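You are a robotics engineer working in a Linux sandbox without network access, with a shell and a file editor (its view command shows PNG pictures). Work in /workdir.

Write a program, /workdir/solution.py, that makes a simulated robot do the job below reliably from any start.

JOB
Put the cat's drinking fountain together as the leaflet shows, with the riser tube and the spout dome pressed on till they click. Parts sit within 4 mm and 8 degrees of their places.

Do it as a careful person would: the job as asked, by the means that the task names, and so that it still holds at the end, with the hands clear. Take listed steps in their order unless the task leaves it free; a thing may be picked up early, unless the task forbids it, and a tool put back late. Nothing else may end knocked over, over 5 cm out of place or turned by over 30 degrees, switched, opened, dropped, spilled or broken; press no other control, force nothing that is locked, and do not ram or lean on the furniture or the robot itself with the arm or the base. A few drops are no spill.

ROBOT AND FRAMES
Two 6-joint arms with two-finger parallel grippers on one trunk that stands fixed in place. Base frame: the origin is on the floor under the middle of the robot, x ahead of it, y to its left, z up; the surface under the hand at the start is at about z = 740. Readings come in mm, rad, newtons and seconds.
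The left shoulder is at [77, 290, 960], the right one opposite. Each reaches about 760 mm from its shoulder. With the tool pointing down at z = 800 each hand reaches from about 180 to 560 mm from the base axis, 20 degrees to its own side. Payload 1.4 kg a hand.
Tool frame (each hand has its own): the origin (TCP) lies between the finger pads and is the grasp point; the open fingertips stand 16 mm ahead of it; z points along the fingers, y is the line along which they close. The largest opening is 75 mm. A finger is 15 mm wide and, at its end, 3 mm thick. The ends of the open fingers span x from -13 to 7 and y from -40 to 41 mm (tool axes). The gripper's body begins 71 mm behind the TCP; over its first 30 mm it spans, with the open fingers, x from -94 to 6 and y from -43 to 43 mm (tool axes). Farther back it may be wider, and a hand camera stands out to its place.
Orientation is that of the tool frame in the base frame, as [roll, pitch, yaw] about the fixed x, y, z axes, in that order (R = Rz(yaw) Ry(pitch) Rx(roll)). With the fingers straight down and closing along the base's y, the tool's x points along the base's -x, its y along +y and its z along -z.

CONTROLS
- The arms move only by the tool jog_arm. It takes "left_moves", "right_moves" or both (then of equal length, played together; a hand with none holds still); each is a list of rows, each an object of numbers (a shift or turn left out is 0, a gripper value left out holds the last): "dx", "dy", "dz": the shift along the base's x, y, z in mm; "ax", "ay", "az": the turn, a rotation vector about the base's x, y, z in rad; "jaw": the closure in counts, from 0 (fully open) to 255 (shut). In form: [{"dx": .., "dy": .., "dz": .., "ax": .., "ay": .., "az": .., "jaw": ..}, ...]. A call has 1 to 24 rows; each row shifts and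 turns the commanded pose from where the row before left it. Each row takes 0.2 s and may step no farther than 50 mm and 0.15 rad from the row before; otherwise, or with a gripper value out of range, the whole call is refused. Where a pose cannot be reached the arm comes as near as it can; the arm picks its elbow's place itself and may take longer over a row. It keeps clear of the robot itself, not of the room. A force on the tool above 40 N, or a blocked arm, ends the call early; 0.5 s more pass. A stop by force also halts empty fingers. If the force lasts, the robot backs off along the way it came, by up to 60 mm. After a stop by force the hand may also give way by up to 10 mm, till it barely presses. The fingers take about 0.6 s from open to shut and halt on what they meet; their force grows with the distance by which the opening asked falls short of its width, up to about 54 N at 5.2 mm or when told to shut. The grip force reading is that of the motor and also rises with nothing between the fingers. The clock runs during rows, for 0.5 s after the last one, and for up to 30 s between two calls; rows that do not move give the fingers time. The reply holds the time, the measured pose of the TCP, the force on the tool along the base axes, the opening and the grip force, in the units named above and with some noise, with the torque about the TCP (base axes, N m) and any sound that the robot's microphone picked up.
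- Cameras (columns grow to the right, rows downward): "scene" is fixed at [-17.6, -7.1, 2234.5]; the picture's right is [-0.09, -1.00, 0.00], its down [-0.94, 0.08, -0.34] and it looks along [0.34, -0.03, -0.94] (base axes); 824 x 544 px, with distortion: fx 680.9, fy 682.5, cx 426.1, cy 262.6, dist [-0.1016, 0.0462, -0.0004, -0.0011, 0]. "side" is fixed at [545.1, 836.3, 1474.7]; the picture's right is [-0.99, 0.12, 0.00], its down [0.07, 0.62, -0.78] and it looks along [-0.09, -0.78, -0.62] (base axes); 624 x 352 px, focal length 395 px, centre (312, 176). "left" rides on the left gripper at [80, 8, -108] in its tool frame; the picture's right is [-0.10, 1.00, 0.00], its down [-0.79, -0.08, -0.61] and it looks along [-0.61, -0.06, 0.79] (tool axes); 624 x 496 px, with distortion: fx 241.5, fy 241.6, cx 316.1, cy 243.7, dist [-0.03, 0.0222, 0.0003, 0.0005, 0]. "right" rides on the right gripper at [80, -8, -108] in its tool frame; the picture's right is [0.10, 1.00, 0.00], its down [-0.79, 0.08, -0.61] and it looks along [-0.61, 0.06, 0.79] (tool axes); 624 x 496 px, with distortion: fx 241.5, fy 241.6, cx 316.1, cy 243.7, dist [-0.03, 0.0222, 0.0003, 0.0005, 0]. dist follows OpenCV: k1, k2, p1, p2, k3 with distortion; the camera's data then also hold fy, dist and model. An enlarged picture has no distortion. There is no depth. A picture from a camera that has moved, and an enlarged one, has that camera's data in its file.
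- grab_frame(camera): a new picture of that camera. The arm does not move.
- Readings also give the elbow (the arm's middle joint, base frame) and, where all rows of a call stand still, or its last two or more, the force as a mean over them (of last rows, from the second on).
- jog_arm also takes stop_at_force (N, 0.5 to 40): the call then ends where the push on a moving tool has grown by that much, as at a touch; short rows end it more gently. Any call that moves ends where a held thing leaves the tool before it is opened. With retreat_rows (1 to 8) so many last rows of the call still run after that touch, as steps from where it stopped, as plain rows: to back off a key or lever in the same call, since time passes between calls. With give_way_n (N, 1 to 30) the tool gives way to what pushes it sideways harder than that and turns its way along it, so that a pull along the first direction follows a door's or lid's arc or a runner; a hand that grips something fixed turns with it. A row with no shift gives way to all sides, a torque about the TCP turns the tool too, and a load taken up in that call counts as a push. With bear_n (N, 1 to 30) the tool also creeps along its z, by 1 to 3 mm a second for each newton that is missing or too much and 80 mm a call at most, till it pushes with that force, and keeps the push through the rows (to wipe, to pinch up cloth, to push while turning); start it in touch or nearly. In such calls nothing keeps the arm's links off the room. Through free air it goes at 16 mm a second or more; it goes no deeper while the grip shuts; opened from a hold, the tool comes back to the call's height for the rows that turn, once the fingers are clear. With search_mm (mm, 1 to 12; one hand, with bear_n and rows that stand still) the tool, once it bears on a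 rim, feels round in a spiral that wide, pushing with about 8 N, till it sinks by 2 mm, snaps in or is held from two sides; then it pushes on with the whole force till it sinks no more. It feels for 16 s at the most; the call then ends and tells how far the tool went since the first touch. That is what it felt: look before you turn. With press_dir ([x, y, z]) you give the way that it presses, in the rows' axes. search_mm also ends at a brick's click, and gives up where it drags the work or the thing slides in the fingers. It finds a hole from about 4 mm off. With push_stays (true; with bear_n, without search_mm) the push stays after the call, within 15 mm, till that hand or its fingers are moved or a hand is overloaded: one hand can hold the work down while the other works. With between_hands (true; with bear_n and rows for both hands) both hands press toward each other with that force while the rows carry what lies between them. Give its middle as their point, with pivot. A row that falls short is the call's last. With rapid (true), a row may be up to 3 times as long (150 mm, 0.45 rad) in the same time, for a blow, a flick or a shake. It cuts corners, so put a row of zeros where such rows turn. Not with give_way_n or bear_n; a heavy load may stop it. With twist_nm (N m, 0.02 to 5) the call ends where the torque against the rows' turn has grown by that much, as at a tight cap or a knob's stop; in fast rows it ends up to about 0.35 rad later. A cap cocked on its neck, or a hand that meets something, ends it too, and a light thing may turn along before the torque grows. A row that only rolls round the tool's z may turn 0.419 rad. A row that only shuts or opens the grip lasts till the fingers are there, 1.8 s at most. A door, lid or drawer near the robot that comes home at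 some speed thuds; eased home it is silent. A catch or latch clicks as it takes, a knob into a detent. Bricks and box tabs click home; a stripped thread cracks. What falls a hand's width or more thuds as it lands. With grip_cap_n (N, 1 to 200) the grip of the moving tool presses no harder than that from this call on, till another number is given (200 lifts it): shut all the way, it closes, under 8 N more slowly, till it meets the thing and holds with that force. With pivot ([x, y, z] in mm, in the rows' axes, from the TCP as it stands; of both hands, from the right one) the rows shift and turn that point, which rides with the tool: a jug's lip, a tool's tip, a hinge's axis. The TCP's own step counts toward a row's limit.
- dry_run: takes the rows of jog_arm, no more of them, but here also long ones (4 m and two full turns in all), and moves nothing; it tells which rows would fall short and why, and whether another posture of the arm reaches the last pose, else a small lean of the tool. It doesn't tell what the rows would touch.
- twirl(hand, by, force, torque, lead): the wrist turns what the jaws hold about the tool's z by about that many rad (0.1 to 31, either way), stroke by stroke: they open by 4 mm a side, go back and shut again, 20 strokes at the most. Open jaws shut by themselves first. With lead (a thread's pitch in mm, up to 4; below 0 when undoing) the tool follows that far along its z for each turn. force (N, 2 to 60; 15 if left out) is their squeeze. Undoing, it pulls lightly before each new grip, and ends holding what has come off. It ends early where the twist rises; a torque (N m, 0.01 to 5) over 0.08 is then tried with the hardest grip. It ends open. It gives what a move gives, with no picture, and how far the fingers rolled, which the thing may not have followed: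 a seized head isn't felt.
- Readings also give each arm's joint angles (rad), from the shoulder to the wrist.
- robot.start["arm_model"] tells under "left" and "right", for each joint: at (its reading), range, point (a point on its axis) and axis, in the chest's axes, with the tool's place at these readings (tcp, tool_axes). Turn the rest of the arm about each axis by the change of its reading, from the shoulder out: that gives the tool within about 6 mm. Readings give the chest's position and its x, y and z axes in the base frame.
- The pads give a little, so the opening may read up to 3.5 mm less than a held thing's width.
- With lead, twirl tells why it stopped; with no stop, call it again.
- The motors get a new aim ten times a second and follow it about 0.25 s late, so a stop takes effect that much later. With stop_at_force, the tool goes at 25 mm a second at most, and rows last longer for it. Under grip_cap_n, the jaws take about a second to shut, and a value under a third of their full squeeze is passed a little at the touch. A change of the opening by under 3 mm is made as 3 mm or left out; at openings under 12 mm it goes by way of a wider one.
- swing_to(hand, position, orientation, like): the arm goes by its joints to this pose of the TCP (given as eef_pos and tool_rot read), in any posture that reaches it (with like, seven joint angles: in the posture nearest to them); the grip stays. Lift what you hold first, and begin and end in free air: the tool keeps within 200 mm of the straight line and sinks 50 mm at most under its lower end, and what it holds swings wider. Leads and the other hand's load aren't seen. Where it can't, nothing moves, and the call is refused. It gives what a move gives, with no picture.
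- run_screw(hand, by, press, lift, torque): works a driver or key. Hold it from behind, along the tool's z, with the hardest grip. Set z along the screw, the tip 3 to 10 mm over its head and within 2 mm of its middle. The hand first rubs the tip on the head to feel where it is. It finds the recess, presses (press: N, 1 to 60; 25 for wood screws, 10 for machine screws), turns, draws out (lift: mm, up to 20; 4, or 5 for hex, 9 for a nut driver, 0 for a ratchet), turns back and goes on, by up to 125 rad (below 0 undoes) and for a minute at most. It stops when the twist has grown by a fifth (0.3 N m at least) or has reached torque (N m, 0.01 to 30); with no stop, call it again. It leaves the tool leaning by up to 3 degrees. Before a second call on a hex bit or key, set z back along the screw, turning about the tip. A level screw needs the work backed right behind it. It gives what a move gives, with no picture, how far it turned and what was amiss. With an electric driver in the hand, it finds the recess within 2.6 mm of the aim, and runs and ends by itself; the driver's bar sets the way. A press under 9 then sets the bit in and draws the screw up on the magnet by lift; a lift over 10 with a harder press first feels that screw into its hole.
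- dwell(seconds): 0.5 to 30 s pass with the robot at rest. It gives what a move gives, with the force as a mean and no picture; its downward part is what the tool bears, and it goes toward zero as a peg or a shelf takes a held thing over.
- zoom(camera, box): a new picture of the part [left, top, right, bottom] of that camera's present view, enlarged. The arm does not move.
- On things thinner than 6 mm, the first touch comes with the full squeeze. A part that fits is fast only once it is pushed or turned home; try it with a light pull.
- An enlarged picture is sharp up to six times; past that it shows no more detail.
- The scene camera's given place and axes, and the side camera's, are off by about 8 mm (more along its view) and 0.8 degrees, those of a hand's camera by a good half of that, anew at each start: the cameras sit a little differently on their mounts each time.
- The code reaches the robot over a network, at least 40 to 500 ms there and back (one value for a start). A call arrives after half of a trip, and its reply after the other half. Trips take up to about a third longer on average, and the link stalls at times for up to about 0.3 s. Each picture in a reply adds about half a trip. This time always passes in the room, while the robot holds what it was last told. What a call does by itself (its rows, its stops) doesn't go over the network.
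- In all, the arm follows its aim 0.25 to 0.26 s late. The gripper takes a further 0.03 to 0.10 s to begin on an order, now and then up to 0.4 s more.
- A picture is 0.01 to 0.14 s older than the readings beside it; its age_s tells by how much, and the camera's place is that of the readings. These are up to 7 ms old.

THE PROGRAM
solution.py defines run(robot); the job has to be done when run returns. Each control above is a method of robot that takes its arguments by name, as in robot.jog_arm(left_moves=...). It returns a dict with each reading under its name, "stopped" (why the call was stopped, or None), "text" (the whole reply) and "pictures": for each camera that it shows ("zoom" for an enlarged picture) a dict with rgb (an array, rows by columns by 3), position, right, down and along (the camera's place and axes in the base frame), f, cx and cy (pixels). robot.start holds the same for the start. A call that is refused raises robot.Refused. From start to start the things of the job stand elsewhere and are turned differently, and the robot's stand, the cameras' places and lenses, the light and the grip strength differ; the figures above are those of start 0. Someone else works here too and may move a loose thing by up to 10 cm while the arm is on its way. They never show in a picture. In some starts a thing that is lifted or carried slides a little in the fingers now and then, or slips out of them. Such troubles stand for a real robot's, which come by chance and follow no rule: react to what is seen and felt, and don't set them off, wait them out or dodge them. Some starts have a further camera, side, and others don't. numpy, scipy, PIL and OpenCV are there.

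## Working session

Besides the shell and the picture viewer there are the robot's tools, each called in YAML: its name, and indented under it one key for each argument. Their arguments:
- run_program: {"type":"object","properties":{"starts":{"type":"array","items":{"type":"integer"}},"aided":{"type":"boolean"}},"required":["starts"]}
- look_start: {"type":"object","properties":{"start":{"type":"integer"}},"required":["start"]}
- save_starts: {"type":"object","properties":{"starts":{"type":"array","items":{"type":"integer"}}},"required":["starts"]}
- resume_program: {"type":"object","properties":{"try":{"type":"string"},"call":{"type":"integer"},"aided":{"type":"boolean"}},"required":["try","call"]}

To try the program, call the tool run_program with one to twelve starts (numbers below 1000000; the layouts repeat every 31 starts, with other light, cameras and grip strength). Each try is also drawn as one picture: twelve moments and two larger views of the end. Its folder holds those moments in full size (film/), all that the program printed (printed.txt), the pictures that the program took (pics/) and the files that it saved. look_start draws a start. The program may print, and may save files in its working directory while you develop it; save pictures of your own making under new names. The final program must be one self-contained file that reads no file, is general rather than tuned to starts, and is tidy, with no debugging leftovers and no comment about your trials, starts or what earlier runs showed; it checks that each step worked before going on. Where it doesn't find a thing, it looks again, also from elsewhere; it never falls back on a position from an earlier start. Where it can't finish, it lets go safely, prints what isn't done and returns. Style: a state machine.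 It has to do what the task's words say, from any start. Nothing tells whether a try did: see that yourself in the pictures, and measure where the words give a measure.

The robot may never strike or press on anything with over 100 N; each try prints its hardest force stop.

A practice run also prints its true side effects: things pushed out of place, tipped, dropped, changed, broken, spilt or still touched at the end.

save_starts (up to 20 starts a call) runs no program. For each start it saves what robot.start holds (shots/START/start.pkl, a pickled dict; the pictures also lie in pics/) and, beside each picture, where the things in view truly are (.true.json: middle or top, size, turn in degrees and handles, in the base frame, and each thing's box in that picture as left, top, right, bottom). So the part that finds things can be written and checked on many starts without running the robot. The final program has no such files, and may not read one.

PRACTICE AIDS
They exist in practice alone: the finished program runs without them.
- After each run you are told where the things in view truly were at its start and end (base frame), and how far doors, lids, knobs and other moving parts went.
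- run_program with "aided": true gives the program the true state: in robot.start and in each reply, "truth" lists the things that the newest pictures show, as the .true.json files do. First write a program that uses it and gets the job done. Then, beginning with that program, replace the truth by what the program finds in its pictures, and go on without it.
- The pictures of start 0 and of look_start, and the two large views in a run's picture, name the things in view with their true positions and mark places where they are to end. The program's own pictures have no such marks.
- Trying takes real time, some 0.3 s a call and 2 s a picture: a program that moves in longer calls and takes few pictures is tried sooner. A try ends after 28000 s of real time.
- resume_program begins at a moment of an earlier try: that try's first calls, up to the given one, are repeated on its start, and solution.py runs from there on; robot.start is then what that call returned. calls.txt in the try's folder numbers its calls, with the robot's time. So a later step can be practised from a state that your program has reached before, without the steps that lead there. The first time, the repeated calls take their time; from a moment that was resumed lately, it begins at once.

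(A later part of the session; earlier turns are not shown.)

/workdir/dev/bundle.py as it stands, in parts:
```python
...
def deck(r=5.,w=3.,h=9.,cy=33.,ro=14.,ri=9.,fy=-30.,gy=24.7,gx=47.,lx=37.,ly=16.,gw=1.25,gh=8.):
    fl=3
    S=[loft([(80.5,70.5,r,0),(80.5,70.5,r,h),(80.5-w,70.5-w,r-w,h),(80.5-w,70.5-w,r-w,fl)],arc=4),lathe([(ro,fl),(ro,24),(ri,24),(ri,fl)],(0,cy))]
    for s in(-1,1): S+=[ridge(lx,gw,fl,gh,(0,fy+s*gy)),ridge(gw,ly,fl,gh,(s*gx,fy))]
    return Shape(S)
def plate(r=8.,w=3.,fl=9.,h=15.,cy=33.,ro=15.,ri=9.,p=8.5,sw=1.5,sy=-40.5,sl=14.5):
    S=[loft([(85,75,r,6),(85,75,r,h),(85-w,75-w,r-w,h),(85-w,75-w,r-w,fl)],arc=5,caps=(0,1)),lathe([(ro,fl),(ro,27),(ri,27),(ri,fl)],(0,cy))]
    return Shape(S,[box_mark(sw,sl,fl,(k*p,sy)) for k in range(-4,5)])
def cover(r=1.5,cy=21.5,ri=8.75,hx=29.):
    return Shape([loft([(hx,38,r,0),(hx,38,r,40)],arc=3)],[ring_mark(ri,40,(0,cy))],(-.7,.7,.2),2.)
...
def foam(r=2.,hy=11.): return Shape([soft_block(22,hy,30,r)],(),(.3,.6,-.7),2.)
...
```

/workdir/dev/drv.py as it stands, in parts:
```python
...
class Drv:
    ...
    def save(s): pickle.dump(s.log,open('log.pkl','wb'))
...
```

```bash
cd /workdir; cat dev/dbg2.py dev/dbg3.py; cat dev/plansim.py
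```

```text
"""Dev harness: logging of looks with overlays."""
import time
LOG=open('log.txt','w') if os.path.exists('../../dev') else sys.stdout
def log(*a):
    print(*a,file=LOG);LOG.flush()
def fmt(v): return np.array2string(np.r_[v[:3],deg(v[3:])],precision=1,floatmode='fixed',separator=' ')
TRUTH={}
class Spy:
    def __init__(s,robot): s._r=robot;s.start=robot.start;s.Refused=robot.Refused;s.n=0;s.take(robot.start);s.t=0
    def take(s,r):
        for t in r.get('truth') or []:
            k=SHORT.get(t['name'],t['name']);o=TRUTH.get(k)
            if o and o['foot_top_z'][0]<750 and t['foot_top_z'][0]<750 and (norm(np.subtract(o['centre'],t['centre']))>4 or abs(o['yaw']-t['yaw'])>4): log('  !! TRUTH moved',k,o['centre'],o['yaw'],'->',t['centre'],t['yaw'],'#%d'%s.n)
            TRUTH[k]=t
        s.t=r.get('time',0) or getattr(s,'t',0)
    def __getattr__(s,k):
        f=getattr(s._r,k)
        def g(**kw):
            s.n+=1;r=f(**kw);s.take(r)
            if k=='jog_arm':
                tx=r['text'];extra=[l for l in tx.split('\n') if not re.match(r'^(time|left_|right_|chest)',l)]
                o={a:b for a,b in kw.items() if not a.endswith('moves')}
                h='left' if 'left_moves' in kw else 'right'
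                extra=[l for l in extra if 'joints allow' not in l]
                if o or extra or r['stopped'] or re.search('heard',tx) or ('jaw' in kw[h+'_moves'][0] and kw[h+'_moves'][0]['jaw']==255): log('  #%d'%s.n,h,o,'F',r[h+'_wrist_force'],'op',r[h+'_opening'],r[h+'_finger_force'],'|',' '.join(extra)[:400])
            return r
        return g
import re
_measure=World.measure
def measure(self,name,source,view):
    view.pose=self.pose(source+' camera');prior=self.pose(name);sd=np.sqrt(np.diag(self.relative(name,source+' camera')[1]))
    scr=self.screen(name,self.corners([name]),view);t0=time.time();cam=view.pose
    fit=_measure(self,name,source,view)
    n=getattr(self.robot,'n',0)
    if fit.share>0.1: log('  #%d see %s %s m=%.2f sh=%.2f d=%s sd=%s %.1fs'%(n,source,name,fit.match,fit.share,fmt(between(prior,fit.pose)),fmt(sd),time.time()-t0))
    view.pose=cam
    view.dbg=overlay(view,[(self.shapes[name],fit.pose)],scr,getattr(view,'dbg',None))
    os.makedirs('ov',exist_ok=True);Image.fromarray(view.dbg).save('ov/%03d.jpg'%n,quality=88)
    pickle.dump((name,source,cam,prior,self.relative(name,source+' camera')[1],sd,scr.astype(np.float32),fit.pose,view.focal,view.centre),open('ov/%03d_%s.pkl'%(n,name),'wb'))
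    return fit
World.measure=measure
"""Dev harness: state log, checkpoints, truth-based survey."""
def cmp_truth(w,name):
    t=TRUTH.get(name)
    if t is None or name not in w.local: return ''
    T=w.pose(name);return 'true c=%s yaw=%s tilt=%s z=%s | est %s yaw %.1f lean %.1f'%(t['centre'],t['yaw'],t.get('tilt'),t['foot_top_z'],T[:3,3].round(1),deg(yaw_of(T)),deg(lean_of(T)))
def truth_survey(self):
    w=self.world
    if self.missing() and w.last_seen:
        self.park(self.arms.values());w.robot.grab_frame(camera='scene')
    for k in self.missing():
        t=TRUTH.get(k)
        if t is None: continue
        if t.get('tilt',0)>8 and k!='leaflet': return 'finish'
        w.put(k,None,tpose(t),spread((3,3,.3),(.2,.2,.01 if k in('riser','dome') else 2)))
    return 'inspect'
def wrap_state(name):
    f=getattr(Job,name)
    def g(self):
        r=self.world.robot;self.world.robot=None
        for a in self.arms.values(): a.robot=None
        keep={s:a.reply for s,a in self.arms.items()}
        for a in self.arms.values(): a.reply={k:v for k,v in a.reply.items() if k!='pictures'}
        os.makedirs('ck',exist_ok=True)
        def plain(o): return {k:(tuple(v) if k=='leg' and v is not None else v) for k,v in o.__dict__.items() if k not in('world','arms','arm','robot','shapes')}
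        pickle.dump((name,r.n,plain(self),plain(self.world),{s:plain(a) for s,a in self.arms.items()},self.arm and self.arm.side,dict(TRUTH)),open('ck/%04d_%s.pkl'%(r.n,name),'wb'))
        self.world.robot=r
        for a in self.arms.values(): a.robot=r
        log('== #%d t=%.0f real=%.0f %s %s'%(r.n,r.t,time.time()-T0,name,self.name), cmp_truth(self.world,self.name) if name in('carry','choose','press','release','take','recover','accept') else '')
        if name=='choose' and getattr(self,'_was','')=='inspect':
            for k in self.world.things(): log('  KNOW',k,cmp_truth(self.world,k) or self.world.pose(k)[:3,3],self.world.votes.get(k,''))
        self._was=name
        if STOP and STOP(self,name): return None
        try: return f(self)
        except (Setback,r.Refused) as e: log('!! setback',e);raise
    setattr(Job,name,g)
def wrap_arm(name):
    f=getattr(Arm,name)
    def g(self,target,*a,**k):
        pt=(0,0,0)
        b=self.miss(target,pt) if name in('lower','move') else None
        n0=self.robot.n;r=f(self,target,*a,**k)
        log('  #%d %s %s'%(self.robot.n,name,self.side[0]),'' if b is None else '%s -> %s'%(fmt(b),fmt(self.miss(target,pt))),'F',self.force,'calls',self.robot.n-n0,r or '')
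        return r
    setattr(Arm,name,g)
for _n in('move','trace','press','wriggle'): wrap_arm(_n)
_hp=Job.has_passed
def has_passed(self,seat,h,wr=0):
    h0=self.height();r=_hp(self,seat,h,wr);t=TRUTH.get(self.name)
    log('  PASS',self.name,h,'w%s'%wr,r,'height %.1f -> %.1f'%(h0,self.height()),fmt(between(self.seat(),self.world.pose(self.name))),t and (t['foot_top_z'],t['tilt']));return r
Job.has_passed=has_passed
_sl=Job.slants
def slants(self):
    r=_sl(self);log('  slants',[(c.round(1).tolist(),k) for c,k in r]);return r
Job.slants=slants
T0=time.time();STOP=None
STATES=[n for n in ('prepare','survey','approach','choose','plan','take','carry','set_down','fit','press','release','check','recover','find','finish','inspect','thread','settle','line_up','accept','put_away','unblock','drag')]
def start_job(robot,ck=None,aided=False,stop=None,drops=None):
    if drops: plan_drops(robot,*drops)
    global STOP;STOP=stop
    if aided: Job.survey=truth_survey
    for n in STATES:
        if hasattr(Job,n): wrap_state(n)
    spy=Spy(robot)
    if ck is None:
        pickle.dump(robot.start,open('start.pkl','wb'))
        job=Job(spy);state='prepare'
    else:
        spy.start=pickle.load(open(os.path.dirname(ck)+'/../start.pkl','rb'));pickle.dump(spy.start,open('start.pkl','wb'))
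        job=Job(spy);state,spy.n,j,w,arms,side,tr=pickle.load(open(ck,'rb'));TRUTH.update(tr)
        job.__dict__.update(j);job.world.__dict__.update(w)
        job.fitted=job.world.fitted
        if job.leg: job.leg=Leg(*job.leg)
        for s in arms: job.arms[s].__dict__.update(arms[s])
        job.arm=job.arms.get(side)
    try: job.run(state)
    except Exception:
        import traceback;log(traceback.format_exc());print(traceback.format_exc()[-600:])
    log('== end #%d t=%.0f real=%.0f'%(spy.n,spy.t,time.time()-T0),job.fitted)
    print('end',spy.n,'calls',job.fitted)

_command=Arm.command
JL=open('joints.txt','w') if os.path.exists('../../dev') else sys.stdout
def command(self,path,**k):
    q0=self.q.copy();r=_command(self,path,**k);f=lambda v:np.array2string(v*1000,precision=0,floatmode='fixed',separator=' ').replace('.','')
    print('#%d'%self.robot.n,self.side[0],sys._getframe(1).f_code.co_name,len(path),'lead',f(path[-1]-q0),'moved',f(self.q-q0),'lag',f(path[-1]-self.q),'sag',f(self.sag),'F',self.force,'op',self.opening,file=JL);JL.flush()
    return r
Arm.command=command

_identify=Search.identify
def identify(self,name,view,spot,rests):
    t0=time.time();R=list(_identify(self,name,view,spot,rests));n=getattr(self.world.robot,'n',0)
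    r=max(R,key=lambda f:f.rank) if R else Finding(0,0,None,None,view)
    log('  #%d IDENT %s %s spot %s worth %.2f'%(n,self.source,name,spot.round(0),r.worth),'' if r.pose is None else '%s yaw %.0f lean %.0f'%(r.pose[:3,3].round(0),deg(yaw_of(r.pose)),deg(lean_of(r.pose))),'%.1fs'%(time.time()-t0))
    os.makedirs('ov',exist_ok=True)
    Image.fromarray(view.rgb if r.pose is None else overlay(view,[(self.world.whole(name),r.pose)])).save('ov/id%03d_%s.jpeg'%(n,name),quality=85)
    return R
Search.identify=identify
_vote=World.vote
def vote(self,name,fits):
    log('  VOTE',name,np.array([f.match for f in fits]),'sh %.2f'%fits[0].share);return _vote(self,name,fits)
World.vote=vote

# ---- practice: let parts go on purpose, to try the recovery
DROPS={};ARMED=[]
def plan_drops(robot,names,count,seed):
    rng=np.random.default_rng(int(abs(sum(robot.start['left_eef_pos'])+sum(robot.start['right_eef_pos']))*10)+seed)
    for k in rng.permutation(names)[:count]: DROPS[str(k)]=('carry' if rng.random()<.85 or k=='tank' else 'fit',rng.uniform(.25,1))
    log('DROPS',DROPS)
_follow=Arm.follow
def follow(self,path,**k):
    if not ARMED: return _follow(self,path,**k)
    name,f=ARMED.pop();n=max(1,int(len(path)*f));r=_follow(self,path[:n],**k)
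    self.send([],jaw=max(self.width,self.opening)+6,rest=3);self.send([],jaw=0,rest=1)
    log('!! DROPPED',name,'%.2f'%f,'tool',self.pose[:3,3].round(0));print('(practice drop of %s)'%name)
    return r or 'the held thing left the tool'
Arm.follow=follow
def armed(state):
    f=getattr(Job,state)
    def g(self):
        if DROPS.get(self.name,('',))[0]==state: ARMED.append((self.name,DROPS.pop(self.name)[1]))
        return f(self)
    setattr(Job,state,g)
armed('carry');armed('fit')
"""Offline check of the planner on random layouts: ideal arms, no pictures.  usage: first last [moved]"""
exec(open('/workdir/dev/ck.py').read())
import time,io
def outline(name,T,step=6): return apply(T,underside(SHAPES[name].corners,step))[:,:2]
def gap(a,b):
    from scipy.spatial import cKDTree
    return cKDTree(a).query(b)[0].min()
def real(s):
    T={}
    for f in glob.glob(f'/workdir/shots/{s}/pics/*.true.json'):
        for t in json.load(open(f))['things']: T[SHORT[t['name']]]=t
    P={k:tpose(t) for k,t in T.items()};on=T['dome'].get('tilt',0)<10 and abs(T['dome']['centre'][2]-757)<1.5 and norm(P['dome'][:2,3]-P['stand'][:2,3])<60
    if T['dome'].get('tilt',0)>20: P['dome']=flat(*T['dome']['centre'][:2],TABLE,rad(T['dome']['yaw']))@RESTS['dome'][1]
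    return P
LF=pickle.load(open('/workdir/dev/leaflets.pkl','rb'))
def layout(seed):
    rng=np.random.default_rng(seed);P=real(seed%31)
    global EDGE;EDGE=max(min(outline(k,P[k])[:,0].min() for k in P)-10,190)
    if seed%31 in LF: P.setdefault('leaflet',LF[seed%31])
    if 'leaflet' not in P:
        T=flat(EDGE+510,P['tank'][1,3]+rng.uniform(-140,140),TABLE,rad(-90+rng.uniform(-6,6)))
        while min(gap(outline('leaflet',T),outline(j,P[j])) for j in P)<45: T=shift(10)@T
        P['leaflet']=T
    if seed<31: return P,rng
    for _ in range(3):
      for k in rng.permutation([k for k in P if k not in('leaflet','riser')]):
        for _ in range(30):
            d=rng.normal(0,8 if k=='tank' else 18,2);T=shift(*d)@shift(*P[k][:2,3])@turn('z',rng.normal(0,.2) if k=='stand' else rng.uniform(-np.pi,np.pi))@shift(*-P[k][:2,3])@P[k]
            o=outline(k,T)
            if o[:,0].min()>EDGE+5 and T[0,3]<650 and abs(T[1,3])<520 and all(gap(o,outline(j,P[j]))>(32 if j=='leaflet' else 21) for j in P if j!=k and j!='riser'):
                if k=='stand': P['riser']=T@inv(P[k])@P['riser']
                P[k]=T;break
    return P,rng
def send(self,aims,jaw=None,rest=0,**o):
    if jaw is not None: self.opening=jaw if jaw else max(self.width*SQUASH.get(JOB.name,1)-1,0);self.is_shut=not jaw
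def follow(self,path,free=True,**o):
    self.send([],**o);self.q=np.clip(path[-1],JOINT_LOW,JOINT_HIGH)
    if np.abs(self.q-path[-1]).max()>.03: return 'the arm fell short'
Arm.send=send;Arm.follow=follow;Arm.relax=lambda self,**o:self.send([],**o);Arm.renew_aim=lambda s:None
class Sim(Job):
    def prepare(self): return 'inspect'
    def look(self,*a,**k): return True
    def survey(self):
        for k in self.missing(): self.world.put(k,None,self.world.last_seen[k],spread(1,1))
        return 'inspect'
    def inspect(self): self.world.mark_table();return 'choose'
    def approach(self):
        w=self.world
        if self.name in self.to_move:
            self.to_move.remove(self.name);k=self.name
            for _ in range(50):
                a=self.rng.uniform(0,7);T=shift(*self.rng.uniform(30,100)*np.array([np.cos(a),np.sin(a)]))@w.pose(k);o=outline(k,T)
                if o[:,0].min()>EDGE-4 and all(gap(o,outline(j,w.pose(j)))>10 for j in w.contents(None) if j!=k):
                    w.local[k]=T;w.forget(k);self.notes.append('moved %s to %s'%(k,T[:2,3].round(0)));return 'survey'
        self.legs+=1
        return Job.approach(self)
    def take(self):
        r=Job.take(self);w=self.world
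        w.local[self.name]=nudge(np.eye(4),self.rng.normal(0,1,6)*(1.2,.2,1.2,.004,.025,.004))@w.local[self.name];return r
    def touch_down(self,tool):
        self.arm.move(nudge(tool,self.rng.normal(0,1,6)*(3,3,0,0,0,.015)));self.let_go()
    def set_down(self):
        r=Job.set_down(self);w=self.world;T=w.local[self.name];rest=nearest_rest(self.name,T)[1]
        if lean_of(T)<.3: w.local[self.name]=flat(*T[:2,3],TABLE,yaw_of(T))
        return r
    def drag(self):
        self.notes.append('drag');return Job.drag(self)
    def line_up(self): return 'fit'
    def fit(self):
        c,s=self.slants()[0];self.arm.move(self.slanted_tool(c,s,1,4));self.arm.move(self.tool_for(self.seat()))
        self.world.local[self.name]=inv(self.arm.pose)@self.seat();return 'release'
    def recover(self):
        self.world.look=lambda s,n,*a:{k:collections.namedtuple('F','is_good')(True) for k in n}
        return Job.recover(self)
def make(seed,moved=0):
    global JOB
    P,rng=layout(seed);r=Fake();r.start=pickle.load(open(f'/workdir/shots/{seed%31}/start.pkl','rb'))
    JOB=job=Sim(r);job.rng=rng;job.notes=[];job.legs=0;job.to_move=list(rng.permutation(['tank',*[k for k in PLACES if k!='riser']])[:moved])
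    off=shift(*rng.normal(0,6,2))
    for k,T in P.items(): job.world.put(k,None,off@T,spread(.5,.5))
    for a in job.arms.values(): a.q=inverse(a.root,shift(PARKS[0][0],a.sign*PARKS[0][1],PARKS[0][2])@pointing(a.sign*PARKS[0][3]))
    return job
def diagnose(job,seed):
    w=job.world;job.survey();n=[k for k in PLACES if k not in job.fitted][0];p=Planner(w,n,thorough=True);g=w.pose('tank')@PLACES[n]
    O={k:outline(k,w.pose(k)) for k in w.contents(None)}
    print('    ',n,w.pose(n)[:2,3].round(0),'yaw %.0f'%deg(yaw_of(w.pose(n))),'take',p.taking()[1].min((0,2,3)).round(1),'reach',p.rough(w.pose(n)[None]).min((0,2,3)).round(1),'fit',p.fitting(w.pose('tank')[None])[0].min((1,2)).round(1),'goal',p.goal_costs(None)[1].min((1,2)).round(1),
      'near',[(k,int(d)) for d,k in sorted((gap(O[k],outline(n,w.pose(n))),k) for k in O if k!=n)[:3]],'tank take',Planner(w,'tank').exact(w.pose('tank')).min((1,2)).round(1),flush=True)
    im=np.full((1300,1000,3),255,np.uint8)
    for k in w.contents(None):
        c=ConvexHull(O[k]);q=O[k][c.vertices];cv2.polylines(im,[np.int32(np.c_[q[:,0],650-q[:,1]])],True,(0,0,255) if k==n else(0,0,0),2);cv2.putText(im,k,(int(q[:,0].mean())-25,650-int(q[:,1].mean())),0,.8,(0,0,0),2)
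    cv2.line(im,(167,0),(167,1300),(0,0,0),2);cv2.imwrite('/tmp/lay%d.png'%seed,cv2.resize(im,None,fx=.4,fy=.4,interpolation=cv2.INTER_AREA))
if __name__=='__main__' and sys.argv[0].endswith('plansim.py'):
  for seed in(range(int(sys.argv[1]),int(sys.argv[2])) if ',' not in sys.argv[1] else map(int,filter(None,sys.argv[1].split(',')))):
    job=make(seed,int(sys.argv[3]) if len(sys.argv)>3 else 0);t0=time.time();out=io.StringIO()
    with contextlib.redirect_stdout(out): job.run()
    L=out.getvalue().strip().split('\n');ok='put together' in L[-1]
    print(seed,'ok' if ok else 'FAIL','legs',job.legs,'%.0fs'%(time.time()-t0),'tank',job.world.pose('tank')[:2,3].round(0),dict(collections.Counter(L[:-1])) or '',job.notes if len(L)>1 else '',flush=True)
    if not ok: diagnose(job,seed)
```

```bash
cd /workdir; mkdir -p bak/h; cp dev/p[0-9]_*.py bak/h/; cp solution.py bak/h/solution_built.py
```

```text
(no output)
```

run_program:
  starts: [80]

```text
start 80: the program ran to its end; ended at 756 s after 428 calls; force stops 1, the hardest at 40 N; side effects: none; picture: runs/044_start80/film.png
truly, at the start (base frame, mm): fountain tank middle [418.0, 46.0, 782.0], turned -6.0 degrees; fountain pump middle [263.0, 90.0, 763.0], turned 64.0 degrees; foam block middle [401.0, 217.0, 755.0], turned -34.0 degrees; pump cover middle [507.0, 228.0, 760.0], turned -149.0 degrees; filter deck middle [419.0, 402.0, 752.0], turned -125.0 degrees; carbon filter middle [256.0, 244.0, 749.0], turned -164.0 degrees; drinking plate middle [450.0, -341.0, 754.0], turned -62.0 degrees; riser tube middle [256.0, -257.0, 790.0], turned -114.0 degrees; spout dome middle [414.0, -118.0, 757.0], turned 105.0 degrees; drying stand middle [240.0, -294.0, 753.0], turned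 -114.0 degrees
truly, at the end (base frame, mm): fountain tank middle [425.0, 17.0, 782.0], turned 149.0 degrees; fountain pump middle [410.0, -7.0, 767.0], turned 148.0 degrees; foam block middle [427.0, 22.0, 759.0], turned -31.0 degrees; pump cover middle [416.0, 4.0, 764.0], turned 148.0 degrees; filter deck middle [424.0, 17.0, 806.0], turned 149.0 degrees; carbon filter middle [439.0, 41.0, 806.0], turned 149.0 degrees; drinking plate middle [423.0, 16.0, 833.0], turned 149.0 degrees; spout dome middle [406.0, -14.0, 866.0], turned -22.0 degrees; drying stand middle [240.0, -293.0, 753.0], turned -114.0 degrees
foam: stopped in row 2 (left hand): the force on the tool passed its limit at 40 N (the readings are from after the stop); the commanded pose is now the measured one
deck: stopped in row 13 (left hand): the held thing left the tool; the commanded pose is now the measured one
plate: does not pass the rim
The fountain is put together.
```

View /workdir/runs/044_start80/film.png

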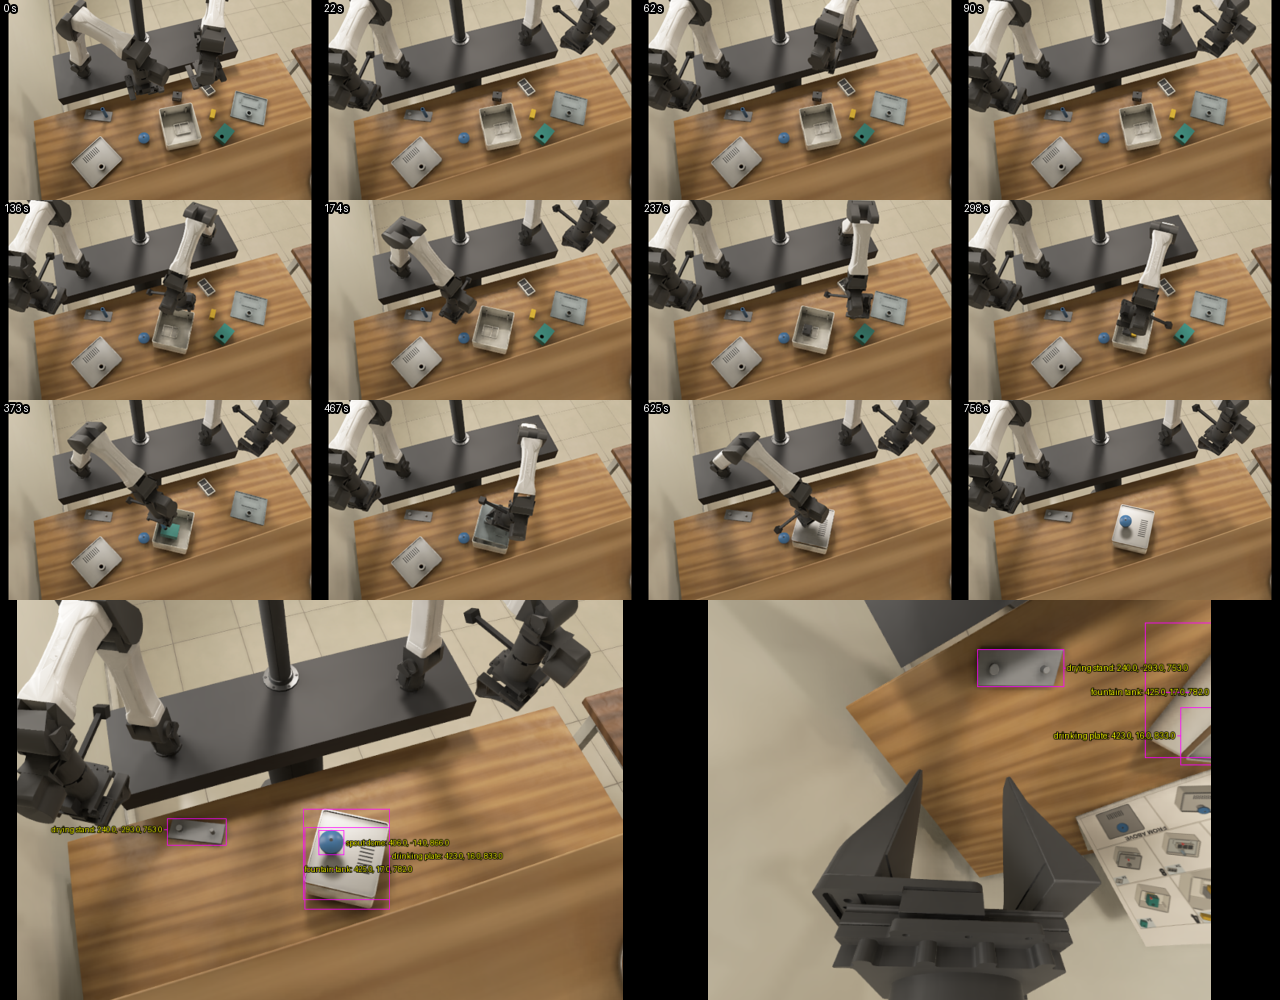

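```bash
cd /workdir; ls runs/044_start80; cat runs/044_start80/printed.txt; head -c 1500 runs/044_start80/calls.txt; grep -n -i 'stopped\|force' runs/044_start80/calls.txt | head
```

```text
calls.txt
film
film.png
pics
printed.txt
solution.py
foam: stopped in row 2 (left hand): the force on the tool passed its limit at 40 N (the readings are from after the stop); the commanded pose is now the measured one
deck: stopped in row 13 (left hand): the held thing left the tool; the commanded pose is now the measured one
plate: does not pass the rim
The fountain is put together.
1 1.3 s jog_arm
2 1.6 s zoom
3 3.5 s jog_arm
4 3.7 s zoom
5 5.2 s jog_arm
6 5.4 s zoom
7 7.2 s jog_arm
8 7.4 s zoom
9 11.5 s jog_arm
10 16.1 s jog_arm
11 16.2 s zoom
12 16.8 s zoom
13 19.2 s zoom
14 20.5 s zoom
15 22.2 s zoom
16 23.1 s zoom
17 25.6 s zoom
18 29.4 s zoom
19 32.5 s zoom
20 35.5 s zoom
21 36.6 s zoom
22 37.9 s zoom
23 39.6 s zoom
24 41.6 s zoom
25 50.4 s jog_arm
26 54.9 s jog_arm
27 55.1 s zoom
28 61.6 s jog_arm
29 64.4 s jog_arm
30 64.6 s zoom
31 69.4 s jog_arm
32 69.6 s zoom
33 70.2 s zoom
34 70.6 s zoom
35 71.0 s zoom
36 75.5 s jog_arm
37 75.7 s zoom
38 76.2 s zoom
39 76.8 s zoom
40 80.3 s jog_arm
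41 82.7 s jog_arm
42 82.9 s zoom
43 86.3 s jog_arm
44 86.5 s zoom
45 87.0 s zoom
46 89.9 s jog_arm
47 93.1 s jog_arm
48 93.3 s zoom
49 93.7 s zoom
50 109.9 s jog_arm
51 110.1 s zoom
52 113.5 s jog_arm
53 113.7 s zoom
54 115.7 s jog_arm
55 116.5 s jog_arm
56 117.4 s jog_arm
57 117.6 s zoom
58 119.7 s jog_arm
59 121.2 s jog_arm
60 121.4 s zoom
61 127.7 s jog_arm
62 130.9 s jog_arm
63 131.1 s zoom
64 134.3 s jog_arm
65 135.6 s jog_arm
66 136.5 s jog_arm
67 138.0 s jog_arm
68 139.9 s jog_arm
69 140.1 s zoom
70 147.9 s jog_arm
71 153.7 s jog_arm
72 155.8 s jog_arm
73 155.9 s zoom
74 158.5 s jog_arm
75 158.7 s zoom
76 161.0 s jog_arm
77 161.2 s zoom
78 163.3 s jog_arm
79 164.8 s jog_arm
80 164.9 s zoom
81 171.0 s jog_arm
82 173.5 s jog_arm
83 173.7 s zoom
84 176.4 s jog_arm
85 177.5 s jog_arm
86 178.3 s jog_arm
87 179.6 s jog_arm
88 181.5 s jog_arm
89 181.7 s zoom
90 187.
```

run_program:
  starts: [81,82,83,84,85,86,87,88,89,90,91,92]

```text
start 81: the program ran to its end; ended at 541 s after 325 calls; force stops 0; side effects: none; picture: runs/045_start81/film.png
truly, at the start (base frame, mm): fountain tank middle [459.0, 16.0, 782.0], turned 4.0 degrees; fountain pump middle [321.0, 228.0, 763.0], turned -158.0 degrees; foam block middle [388.0, 145.0, 755.0], turned -98.0 degrees; pump cover middle [279.0, -20.0, 760.0], turned -93.0 degrees; filter deck middle [516.0, 202.0, 752.0], turned 171.0 degrees; carbon filter middle [369.0, 453.0, 749.0], turned -77.0 degrees; drinking plate middle [490.0, -230.0, 754.0], turned -19.0 degrees; riser tube middle [305.0, -225.0, 790.0], turned -127.0 degrees; spout dome middle [265.0, -313.0, 765.0], turned -107.0 degrees; drying stand middle [281.0, -257.0, 753.0], turned -127.0 degrees
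truly, at the end (base frame, mm): fountain tank middle [420.0, -8.0, 782.0], turned 89.0 degrees; fountain pump middle [392.0, -7.0, 767.0], turned 89.0 degrees; foam block middle [425.0, -8.0, 759.0], turned -90.0 degrees; pump cover middle [405.0, -8.0, 764.0], turned 89.0 degrees; filter deck middle [419.0, -7.0, 806.0], turned 89.0 degrees; carbon filter middle [448.0, -8.0, 806.0], turned 89.0 degrees; drinking plate middle [419.0, -8.0, 833.0], turned 89.0 degrees; riser tube middle [384.0, -7.0, 821.0], turned -112.0 degrees; spout dome middle [384.0, -7.0, 866.0], turned -147.0 degrees; drying stand middle [281.0, -257.0, 753.0], turned -127.0 degrees
The fountain is put together.

start 82: the program ran to its end; ended at 890 s after 434 calls; force stops 0; side effects: none; picture: runs/045_start82/film.png
truly, at the start (base frame, mm): fountain tank middle [393.0, -1.0, 782.0], turned -7.0 degrees; fountain pump middle [552.0, -131.0, 763.0], turned 40.0 degrees; foam block middle [316.0, -368.0, 755.0], turned 69.0 degrees; pump cover middle [460.0, 188.0, 760.0], turned -25.0 degrees; filter deck middle [617.0, 417.0, 752.0], turned 3.0 degrees; carbon filter middle [646.0, 137.0, 749.0], turned -40.0 degrees; drinking plate middle [612.0, -370.0, 754.0], turned -177.0 degrees; riser tube middle [431.0, -322.0, 790.0], turned -100.0 degrees; spout dome middle [453.0, -185.0, 757.0], turned -108.0 degrees; drying stand middle [424.0, -361.0, 753.0], turned -100.0 degrees
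truly, at the end (base frame, mm): fountain tank middle [406.0, -16.0, 782.0], turned 1.0 degrees; fountain pump middle [406.0, 13.0, 767.0], turned 1.0 degrees; foam block middle [407.0, -20.0, 759.0], turned -179.0 degrees; pump cover middle [406.0, 0.0, 764.0], turned 1.0 degrees; filter deck middle [407.0, -15.0, 806.0], turned 1.0 degrees; carbon filter middle [408.0, -43.0, 806.0], turned 1.0 degrees; drinking plate middle [406.0, -15.0, 833.0], turned 1.0 degrees; riser tube middle [406.0, 21.0, 821.0], turned -64.0 degrees; spout dome middle [406.0, 21.0, 866.0], turned -117.0 degrees; drying stand middle [424.0, -361.0, 753.0], turned -100.0 degrees
foam: not where expected: foam
deck: stopped in row 4 (left hand): the held thing left the tool; the commanded pose is now the measured one
deck: stopped in row 1 (left hand): the held thing left the tool; the commanded pose is now the measured one
plate: stopped in row 10 (right hand): the held thing left the tool; the commanded pose is now the measured one
The fountain is put together.

start 83: the program ran to its end; ended at 542 s after 301 calls; force stops 0; side effects: none; picture: runs/045_start83/film.png
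truly, at the start (base frame, mm): fountain tank middle [438.0, 30.0, 782.0], turned 178.0 degrees; fountain pump middle [252.0, 58.0, 763.0], turned -149.0 degrees; foam block middle [316.0, -105.0, 755.0], turned 42.0 degrees; pump cover middle [410.0, 187.0, 760.0], turned -79.0 degrees; filter deck middle [314.0, 377.0, 752.0], turned -75.0 degrees; carbon filter middle [258.0, 203.0, 749.0], turned 82.0 degrees; drinking plate middle [461.0, -334.0, 754.0], turned 28.0 degrees; riser tube middle [273.0, -211.0, 790.0], turned -80.0 degrees; spout dome middle [454.0, -172.0, 757.0], turned -139.0 degrees; drying stand middle [280.0, -250.0, 753.0], turned -80.0 degrees; leaflet middle [695.0, 67.0, 873.0], turned -84.0 degrees
truly, at the end (base frame, mm): fountain tank middle [438.0, 30.0, 782.0], turned 178.0 degrees; fountain pump middle [437.0, 2.0, 767.0], turned 178.0 degrees; foam block middle [437.0, 35.0, 759.0], turned -2.0 degrees; pump cover middle [437.0, 15.0, 764.0], turned 178.0 degrees; filter deck middle [438.0, 29.0, 806.0], turned 178.0 degrees; carbon filter middle [439.0, 57.0, 806.0], turned 178.0 degrees; drinking plate middle [438.0, 29.0, 833.0], turned 178.0 degrees; riser tube middle [436.0, -6.0, 821.0], turned -152.0 degrees; spout dome middle [436.0, -6.0, 866.0], turned -151.0 degrees; drying stand middle [281.0, -250.0, 753.0], turned -80.0 degrees
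The fountain is put together.

start 84: the program ran to its end; ended at 611 s after 332 calls; force stops 0; side effects: none; picture: runs/045_start84/film.png
truly, at the start (base frame, mm): fountain tank middle [440.0, -3.0, 782.0], turned 147.0 degrees; fountain pump middle [403.0, 224.0, 763.0], turned 38.0 degrees; foam block middle [468.0, -165.0, 755.0], turned 134.0 degrees; pump cover middle [257.0, -116.0, 760.0], turned 130.0 degrees; filter deck middle [504.0, 379.0, 752.0], turned 108.0 degrees; carbon filter middle [543.0, 190.0, 749.0], turned 85.0 degrees; drinking plate middle [533.0, -329.0, 754.0], turned -56.0 degrees; riser tube middle [289.0, -273.0, 790.0], turned -83.0 degrees; spout dome middle [224.0, -323.0, 757.0], turned -86.0 degrees; drying stand middle [293.0, -312.0, 753.0], turned -83.0 degrees; leaflet middle [733.0, 65.0, 873.0], turned -88.0 degrees
truly, at the end (base frame, mm): fountain tank middle [440.0, -3.0, 782.0], turned 147.0 degrees; fountain pump middle [425.0, -27.0, 767.0], turned 147.0 degrees; foam block middle [442.0, 2.0, 759.0], turned -33.0 degrees; pump cover middle [432.0, -16.0, 764.0], turned 147.0 degrees; filter deck middle [439.0, -4.0, 806.0], turned 147.0 degrees; carbon filter middle [455.0, 20.0, 806.0], turned 147.0 degrees; drinking plate middle [440.0, -4.0, 833.0], turned 147.0 degrees; riser tube middle [421.0, -34.0, 821.0], turned -71.0 degrees; spout dome middle [421.0, -34.0, 866.0], turned 40.0 degrees; drying stand middle [294.0, -313.0, 753.0], turned -84.0 degrees
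foam: not where expected: foam
deck: not where expected: deck
The fountain is put together.

start 85: the program ran to its end; ended at 668 s after 387 calls; force stops 0; side effects: none; picture: runs/045_start85/film.png
truly, at the start (base frame, mm): fountain tank middle [537.0, -82.0, 782.0], turned -24.0 degrees; fountain pump middle [296.0, 45.0, 763.0], turned 39.0 degrees; foam block middle [291.0, -200.0, 755.0], turned 36.0 degrees; pump cover middle [309.0, -119.0, 760.0], turned -173.0 degrees; filter deck middle [514.0, 378.0, 752.0], turned 153.0 degrees; carbon filter middle [448.0, 105.0, 749.0], turned 104.0 degrees; drinking plate middle [598.0, -432.0, 754.0], turned 120.0 degrees; riser tube middle [321.0, -301.0, 790.0], turned -88.0 degrees; spout dome middle [281.0, -382.0, 760.0], turned -88.0 degrees; drying stand middle [322.0, -341.0, 753.0], turned -88.0 degrees
truly, at the end (base frame, mm): fountain tank middle [475.0, -69.0, 782.0], turned 74.0 degrees; fountain pump middle [449.0, -61.0, 767.0], turned 74.0 degrees; foam block middle [481.0, -70.0, 759.0], turned 74.0 degrees; pump cover middle [461.0, -64.0, 764.0], turned 74.0 degrees; filter deck middle [475.0, -68.0, 806.0], turned 74.0 degrees; carbon filter middle [503.0, -76.0, 806.0], turned 74.0 degrees; drinking plate middle [476.0, -68.0, 833.0], turned 74.0 degrees; riser tube middle [441.0, -58.0, 821.0], turned -70.0 degrees; spout dome middle [441.0, -58.0, 866.0], turned 149.0 degrees; drying stand middle [322.0, -341.0, 753.0], turned -88.0 degrees
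foam: stopped in row 4 (right hand): the held thing left the tool; the commanded pose is now the measured one
The fountain is put together.

start 86: the program ran to its end; ended at 530 s after 328 calls; force stops 0; side effects: none; picture: runs/045_start86/film.png
truly, at the start (base frame, mm): fountain tank middle [478.0, 48.0, 782.0], turned -84.0 degrees; fountain pump middle [326.0, 259.0, 763.0], turned -82.0 degrees; foam block middle [316.0, -1.0, 755.0], turned -71.0 degrees; pump cover middle [441.0, 232.0, 760.0], turned -161.0 degrees; filter deck middle [641.0, 473.0, 752.0], turned 36.0 degrees; carbon filter middle [339.0, 515.0, 749.0], turned -91.0 degrees; drinking plate middle [488.0, -241.0, 754.0], turned 143.0 degrees; riser tube middle [329.0, -158.0, 790.0], turned -94.0 degrees; spout dome middle [303.0, -401.0, 757.0], turned -89.0 degrees; drying stand middle [326.0, -198.0, 753.0], turned -94.0 degrees
truly, at the end (base frame, mm): fountain tank middle [445.0, 62.0, 782.0], turned 167.0 degrees; fountain pump middle [439.0, 35.0, 767.0], turned 167.0 degrees; foam block middle [446.0, 68.0, 759.0], turned 167.0 degrees; pump cover middle [442.0, 47.0, 764.0], turned 167.0 degrees; filter deck middle [445.0, 62.0, 806.0], turned 167.0 degrees; carbon filter middle [451.0, 89.0, 806.0], turned 167.0 degrees; drinking plate middle [445.0, 62.0, 833.0], turned 167.0 degrees; riser tube middle [437.0, 27.0, 821.0], turned -88.0 degrees; spout dome middle [437.0, 27.0, 866.0], turned 46.0 degrees; drying stand middle [325.0, -198.0, 753.0], turned -94.0 degrees
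The fountain is put together.

start 87: the program ran to its end; ended at 533 s after 322 calls; force stops 0; side effects: none; picture: runs/045_start87/film.png
truly, at the start (base frame, mm): fountain tank middle [538.0, -65.0, 782.0], turned 180.0 degrees; fountain pump middle [323.0, -2.0, 763.0], turned -96.0 degrees; foam block middle [314.0, -97.0, 755.0], turned 55.0 degrees; pump cover middle [460.0, 93.0, 760.0], turned -1.0 degrees; filter deck middle [507.0, 295.0, 752.0], turned 165.0 degrees; carbon filter middle [311.0, 208.0, 749.0], turned 22.0 degrees; drinking plate middle [592.0, -325.0, 754.0], turned -90.0 degrees; riser tube middle [418.0, -323.0, 790.0], turned -56.0 degrees; spout dome middle [333.0, -214.0, 757.0], turned 109.0 degrees; drying stand middle [441.0, -356.0, 753.0], turned -56.0 degrees
truly, at the end (base frame, mm): fountain tank middle [461.0, -134.0, 782.0], turned 32.0 degrees; fountain pump middle [447.0, -110.0, 767.0], turned 31.0 degrees; foam block middle [465.0, -139.0, 759.0], turned 32.0 degrees; pump cover middle [453.0, -122.0, 764.0], turned 31.0 degrees; filter deck middle [462.0, -133.0, 806.0], turned 32.0 degrees; carbon filter middle [476.0, -157.0, 806.0], turned 32.0 degrees; drinking plate middle [461.0, -133.0, 833.0], turned 32.0 degrees; riser tube middle [443.0, -103.0, 821.0], turned -26.0 degrees; spout dome middle [443.0, -103.0, 866.0], turned 130.0 degrees; drying stand middle [439.0, -356.0, 753.0], turned -55.0 degrees
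The fountain is put together.

start 88: the program ran to its end; ended at 755 s after 359 calls; force stops 0; side effects: none; picture: runs/045_start88/film.png
truly, at the start (base frame, mm): fountain tank middle [557.0, 162.0, 782.0], turned -87.0 degrees; fountain pump middle [401.0, 216.0, 763.0], turned 100.0 degrees; foam block middle [415.0, 49.0, 755.0], turned -172.0 degrees; pump cover middle [582.0, -5.0, 760.0], turned 135.0 degrees; filter deck middle [541.0, 409.0, 752.0], turned -29.0 degrees; carbon filter middle [355.0, 421.0, 749.0], turned 163.0 degrees; drinking plate middle [536.0, -242.0, 754.0], turned 172.0 degrees; riser tube middle [354.0, -127.0, 790.0], turned -82.0 degrees; spout dome middle [315.0, -216.0, 760.0], turned -86.0 degrees; drying stand middle [360.0, -166.0, 753.0], turned -82.0 degrees
truly, at the end (base frame, mm): fountain tank middle [532.0, 161.0, 782.0], turned 164.0 degrees; fountain pump middle [524.0, 133.0, 767.0], turned 164.0 degrees; foam block middle [533.0, 166.0, 759.0], turned 163.0 degrees; pump cover middle [528.0, 146.0, 764.0], turned 164.0 degrees; filter deck middle [532.0, 160.0, 806.0], turned 164.0 degrees; carbon filter middle [541.0, 187.0, 806.0], turned 164.0 degrees; drinking plate middle [532.0, 160.0, 833.0], turned 163.0 degrees; riser tube middle [522.0, 126.0, 821.0], turned -59.0 degrees; spout dome middle [522.0, 126.0, 866.0], turned -29.0 degrees; drying stand middle [359.0, -165.0, 753.0], turned -81.0 degrees
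dome: the arm fell short
The fountain is put together.

start 89: the program ran to its end; ended at 752 s after 361 calls; force stops 0; side effects: none; picture: runs/045_start89/film.png
truly, at the start (base frame, mm): fountain tank middle [485.0, 58.0, 782.0], turned 173.0 degrees; fountain pump middle [320.0, 203.0, 763.0], turned 141.0 degrees; foam block middle [328.0, -282.0, 755.0], turned -179.0 degrees; pump cover middle [454.0, 268.0, 760.0], turned 107.0 degrees; filter deck middle [525.0, 487.0, 752.0], turned 93.0 degrees; carbon filter middle [245.0, 507.0, 749.0], turned 26.0 degrees; drinking plate middle [545.0, -197.0, 754.0], turned -18.0 degrees; riser tube middle [318.0, -91.0, 790.0], turned -56.0 degrees; spout dome middle [227.0, -129.0, 757.0], turned -148.0 degrees; drying stand middle [340.0, -124.0, 753.0], turned -56.0 degrees
truly, at the end (base frame, mm): fountain tank middle [452.0, 16.0, 782.0], turned 148.0 degrees; fountain pump middle [437.0, -7.0, 767.0], turned 148.0 degrees; foam block middle [454.0, 21.0, 759.0], turned 148.0 degrees; pump cover middle [444.0, 4.0, 764.0], turned 147.0 degrees; filter deck middle [451.0, 17.0, 806.0], turned 148.0 degrees; carbon filter middle [466.0, 40.0, 806.0], turned -32.0 degrees; drinking plate middle [452.0, 16.0, 833.0], turned 148.0 degrees; riser tube middle [433.0, -14.0, 821.0], turned -158.0 degrees; spout dome middle [433.0, -14.0, 866.0], turned 32.0 degrees; drying stand middle [338.0, -119.0, 753.0], turned -56.0 degrees
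pump: not where expected: tank
filter: the fingers met something
The fountain is put together.

start 90: the program ran to its end; ended at 1065 s after 538 calls; force stops 0; side effects: none; picture: runs/045_start90/film.png
truly, at the start (base frame, mm): fountain tank middle [487.0, 64.0, 782.0], turned -2.0 degrees; fountain pump middle [307.0, 173.0, 763.0], turned 172.0 degrees; foam block middle [250.0, 60.0, 755.0], turned 70.0 degrees; pump cover middle [455.0, -172.0, 760.0], turned -164.0 degrees; filter deck middle [498.0, 268.0, 752.0], turned -28.0 degrees; carbon filter middle [255.0, 373.0, 749.0], turned -48.0 degrees; drinking plate middle [472.0, -366.0, 754.0], turned 151.0 degrees; riser tube middle [275.0, -355.0, 790.0], turned -111.0 degrees; spout dome middle [290.0, -437.0, 760.0], turned -87.0 degrees; drying stand middle [260.0, -392.0, 753.0], turned -111.0 degrees
truly, at the end (base frame, mm): fountain tank middle [277.0, -102.0, 782.0], turned 12.0 degrees; fountain pump middle [272.0, -75.0, 767.0], turned 12.0 degrees; foam block middle [279.0, -107.0, 759.0], turned -168.0 degrees; pump cover middle [275.0, -87.0, 764.0], turned 12.0 degrees; filter deck middle [279.0, -102.0, 806.0], turned 12.0 degrees; carbon filter middle [285.0, -130.0, 806.0], turned -168.0 degrees; drinking plate middle [279.0, -102.0, 833.0], turned 12.0 degrees; riser tube middle [270.0, -67.0, 821.0], turned -104.0 degrees; spout dome middle [270.0, -67.0, 866.0], turned -28.0 degrees; drying stand middle [263.0, -377.0, 753.0], turned -109.0 degrees
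foam: the fingers met something
plate: the fingers met something
plate: does not pass the rim
plate: does not pass the rim
The fountain is put together.

start 91: the program ran to its end; ended at 602 s after 344 calls; force stops 0; side effects: none; picture: runs/045_start91/film.png
truly, at the start (base frame, mm): fountain tank middle [488.0, 99.0, 782.0], turned -89.0 degrees; fountain pump middle [588.0, 277.0, 763.0], turned 0.0 degrees; foam block middle [321.0, -38.0, 755.0], turned 58.0 degrees; pump cover middle [477.0, 270.0, 760.0], turned 164.0 degrees; filter deck middle [621.0, 436.0, 752.0], turned 27.0 degrees; carbon filter middle [377.0, 450.0, 749.0], turned 31.0 degrees; drinking plate middle [558.0, -149.0, 754.0], turned 54.0 degrees; riser tube middle [320.0, -216.0, 790.0], turned -75.0 degrees; spout dome middle [330.0, -113.0, 757.0], turned -46.0 degrees; drying stand middle [331.0, -255.0, 753.0], turned -75.0 degrees
truly, at the end (base frame, mm): fountain tank middle [426.0, 69.0, 782.0], turned -31.0 degrees; fountain pump middle [441.0, 93.0, 767.0], turned -31.0 degrees; foam block middle [424.0, 64.0, 759.0], turned 149.0 degrees; pump cover middle [434.0, 82.0, 764.0], turned -31.0 degrees; filter deck middle [427.0, 69.0, 806.0], turned -31.0 degrees; carbon filter middle [413.0, 45.0, 806.0], turned -31.0 degrees; drinking plate middle [427.0, 69.0, 833.0], turned -31.0 degrees; riser tube middle [445.0, 100.0, 821.0], turned -68.0 degrees; spout dome middle [445.0, 100.0, 866.0], turned -24.0 degrees; drying stand middle [331.0, -254.0, 753.0], turned -75.0 degrees
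filter: stopped in row 15 (left hand): the held thing left the tool; the commanded pose is now the measured one
The fountain is put together.

start 92: the program ran to its end; ended at 668 s after 347 calls; force stops 0; side effects: none; picture: runs/045_start92/film.png
truly, at the start (base frame, mm): fountain tank middle [441.0, -38.0, 782.0], turned 113.0 degrees; fountain pump middle [455.0, 198.0, 763.0], turned -33.0 degrees; foam block middle [289.0, -17.0, 755.0], turned 56.0 degrees; pump cover middle [275.0, 361.0, 760.0], turned -28.0 degrees; filter deck middle [500.0, 362.0, 752.0], turned 45.0 degrees; carbon filter middle [283.0, 156.0, 749.0], turned -40.0 degrees; drinking plate middle [459.0, -305.0, 754.0], turned -140.0 degrees; riser tube middle [242.0, -204.0, 790.0], turned -63.0 degrees; spout dome middle [269.0, -92.0, 757.0], turned 177.0 degrees; drying stand middle [260.0, -239.0, 753.0], turned -63.0 degrees
truly, at the end (base frame, mm): fountain tank middle [428.0, 40.0, 782.0], turned 133.0 degrees; fountain pump middle [407.0, 21.0, 767.0], turned 133.0 degrees; foam block middle [431.0, 44.0, 759.0], turned -47.0 degrees; pump cover middle [417.0, 31.0, 764.0], turned 133.0 degrees; filter deck middle [427.0, 41.0, 806.0], turned 133.0 degrees; carbon filter middle [449.0, 60.0, 806.0], turned -47.0 degrees; drinking plate middle [427.0, 41.0, 833.0], turned 133.0 degrees; riser tube middle [401.0, 16.0, 821.0], turned -134.0 degrees; spout dome middle [401.0, 16.0, 866.0], turned -123.0 degrees; drying stand middle [259.0, -238.0, 753.0], turned -63.0 degrees
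The fountain is put together.
```

```bash
cd /workdir; cat > dev/measure.py <<'E'
"""usage: lines 'start  tank x y yaw  pump x y yaw  foam..  cover..  deck..  filter..  plate..  riser x y  dome x y' on stdin"""
import sys,numpy as np
OFF=dict(pump=(28,360),foam=(-5.5,180),cover=(14.75,360),deck=(0,360),filter=(-28,180),plate=(0,360),riser=(36,0),dome=(36,0))
for l in sys.stdin:
    v=[float(x) for x in l.split()]
    if not v: continue
    s,tx,ty,ta=v[:4];v=v[4:];a=np.radians(ta);worst=(0,'');wa=(0,'')
    for k,(oy,per) in OFF.items():
        x,y=v[:2];d=np.hypot(x-tx+np.sin(a)*oy,y-ty-np.cos(a)*oy);worst=max(worst,(round(d,1),k))
        if per: wa=max(wa,(abs((v[2]-ta+per/2)%per-per/2),k))
        v=v[3 if per else 2:]
    print(int(s),'worst mm',worst,'worst deg',wa)
E
python dev/measure.py <<'E'
80 425 17 149 410 -7 148 427 22 -31 416 4 148 424 17 149 439 41 149 423 16 149 406 -14 406 -14
81 420 -8 89 392 -7 89 425 -8 -90 405 -8 89 419 -7 89 448 -8 89 419 -8 89 384 -7 384 -7
82 406 -16 1 406 13 1 407 -20 -179 406 0 1 407 -15 1 408 -43 1 406 -15 1 406 21 406 21
83 438 30 178 437 2 178 437 35 -2 437 15 178 438 29 178 439 57 178 438 29 178 436 -6 436 -6
84 440 -3 147 425 -27 147 442 2 -33 432 -16 147 439 -4 147 455 20 147 440 -4 147 421 -34 421 -34
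85 475 -69 74 449 -61 74 481 -70 74 461 -64 74 475 -68 74 503 -76 74 476 -68 74 441 -58 441 -58
86 445 62 167 439 35 167 446 68 167 442 47 167 445 62 167 451 89 167 445 62 167 437 27 437 27
87 461 -134 32 447 -110 31 465 -139 32 453 -122 31 462 -133 32 476 -157 32 461 -133 32 443 -103 443 -103
88 532 161 164 524 133 164 533 166 163 528 146 164 532 160 164 541 187 164 532 160 163 522 126 522 126
89 452 16 148 437 -7 148 454 21 148 444 4 147 451 17 148 466 40 -32 452 16 148 433 -14 433 -14
90 277 -102 12 272 -75 12 279 -107 -168 275 -87 12 279 -102 12 285 -130 -168 279 -102 12 270 -67 270 -67
91 426 69 -31 441 93 -31 424 64 149 434 82 -31 427 69 -31 413 45 -31 427 69 -31 445 100 445 100
92 441 -38 113 0 0 0 0 0 0 0 0 0 0 0 0 0 0 0 0 0 0 0 0 0 0
92 428 40 133 407 21 133 431 44 -47 417 31 133 427 41 133 449 60 -47 427 41 133 401 16 401 16
E
python - <<'E'
from PIL import Image
ims=[Image.open(f'/workdir/runs/045_start{s}/film.png').crop((16,600,624,1000)).resize((425,280)) for s in range(81,93)]
M=Image.new('RGB',(425*3,280*4))
for k,i in enumerate(ims): M.paste(i,(425*(k%3),280*(k//3)))
M.save('/tmp/m.png')
E
```

```text
80 worst mm (np.float64(2.2), 'plate') worst deg (1.0, 'pump')
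81 worst mm (np.float64(1.4), 'deck') worst deg (1.0, 'foam')
82 worst mm (np.float64(1.8), 'foam') worst deg (0.0, 'pump')
83 worst mm (np.float64(1.3), 'foam') worst deg (0.0, 'pump')
84 worst mm (np.float64(1.4), 'deck') worst deg (0.0, 'pump')
85 worst mm (np.float64(1.4), 'plate') worst deg (0.0, 'pump')
86 worst mm (np.float64(0.7), 'foam') worst deg (0.0, 'pump')
87 worst mm (np.float64(1.4), 'deck') worst deg (1.0, 'pump')
88 worst mm (np.float64(1.6), 'filter') worst deg (1.0, 'plate')
89 worst mm (np.float64(1.4), 'deck') worst deg (1.0, 'cover')
90 worst mm (np.float64(2.3), 'filter') worst deg (0.0, 'pump')
91 worst mm (np.float64(1.4), 'filter') worst deg (0.0, 'pump')
92 worst mm (np.float64(467.6), 'filter') worst deg (113.0, 'pump')
92 worst mm (np.float64(1.4), 'plate') worst deg (0.0, 'pump')
```

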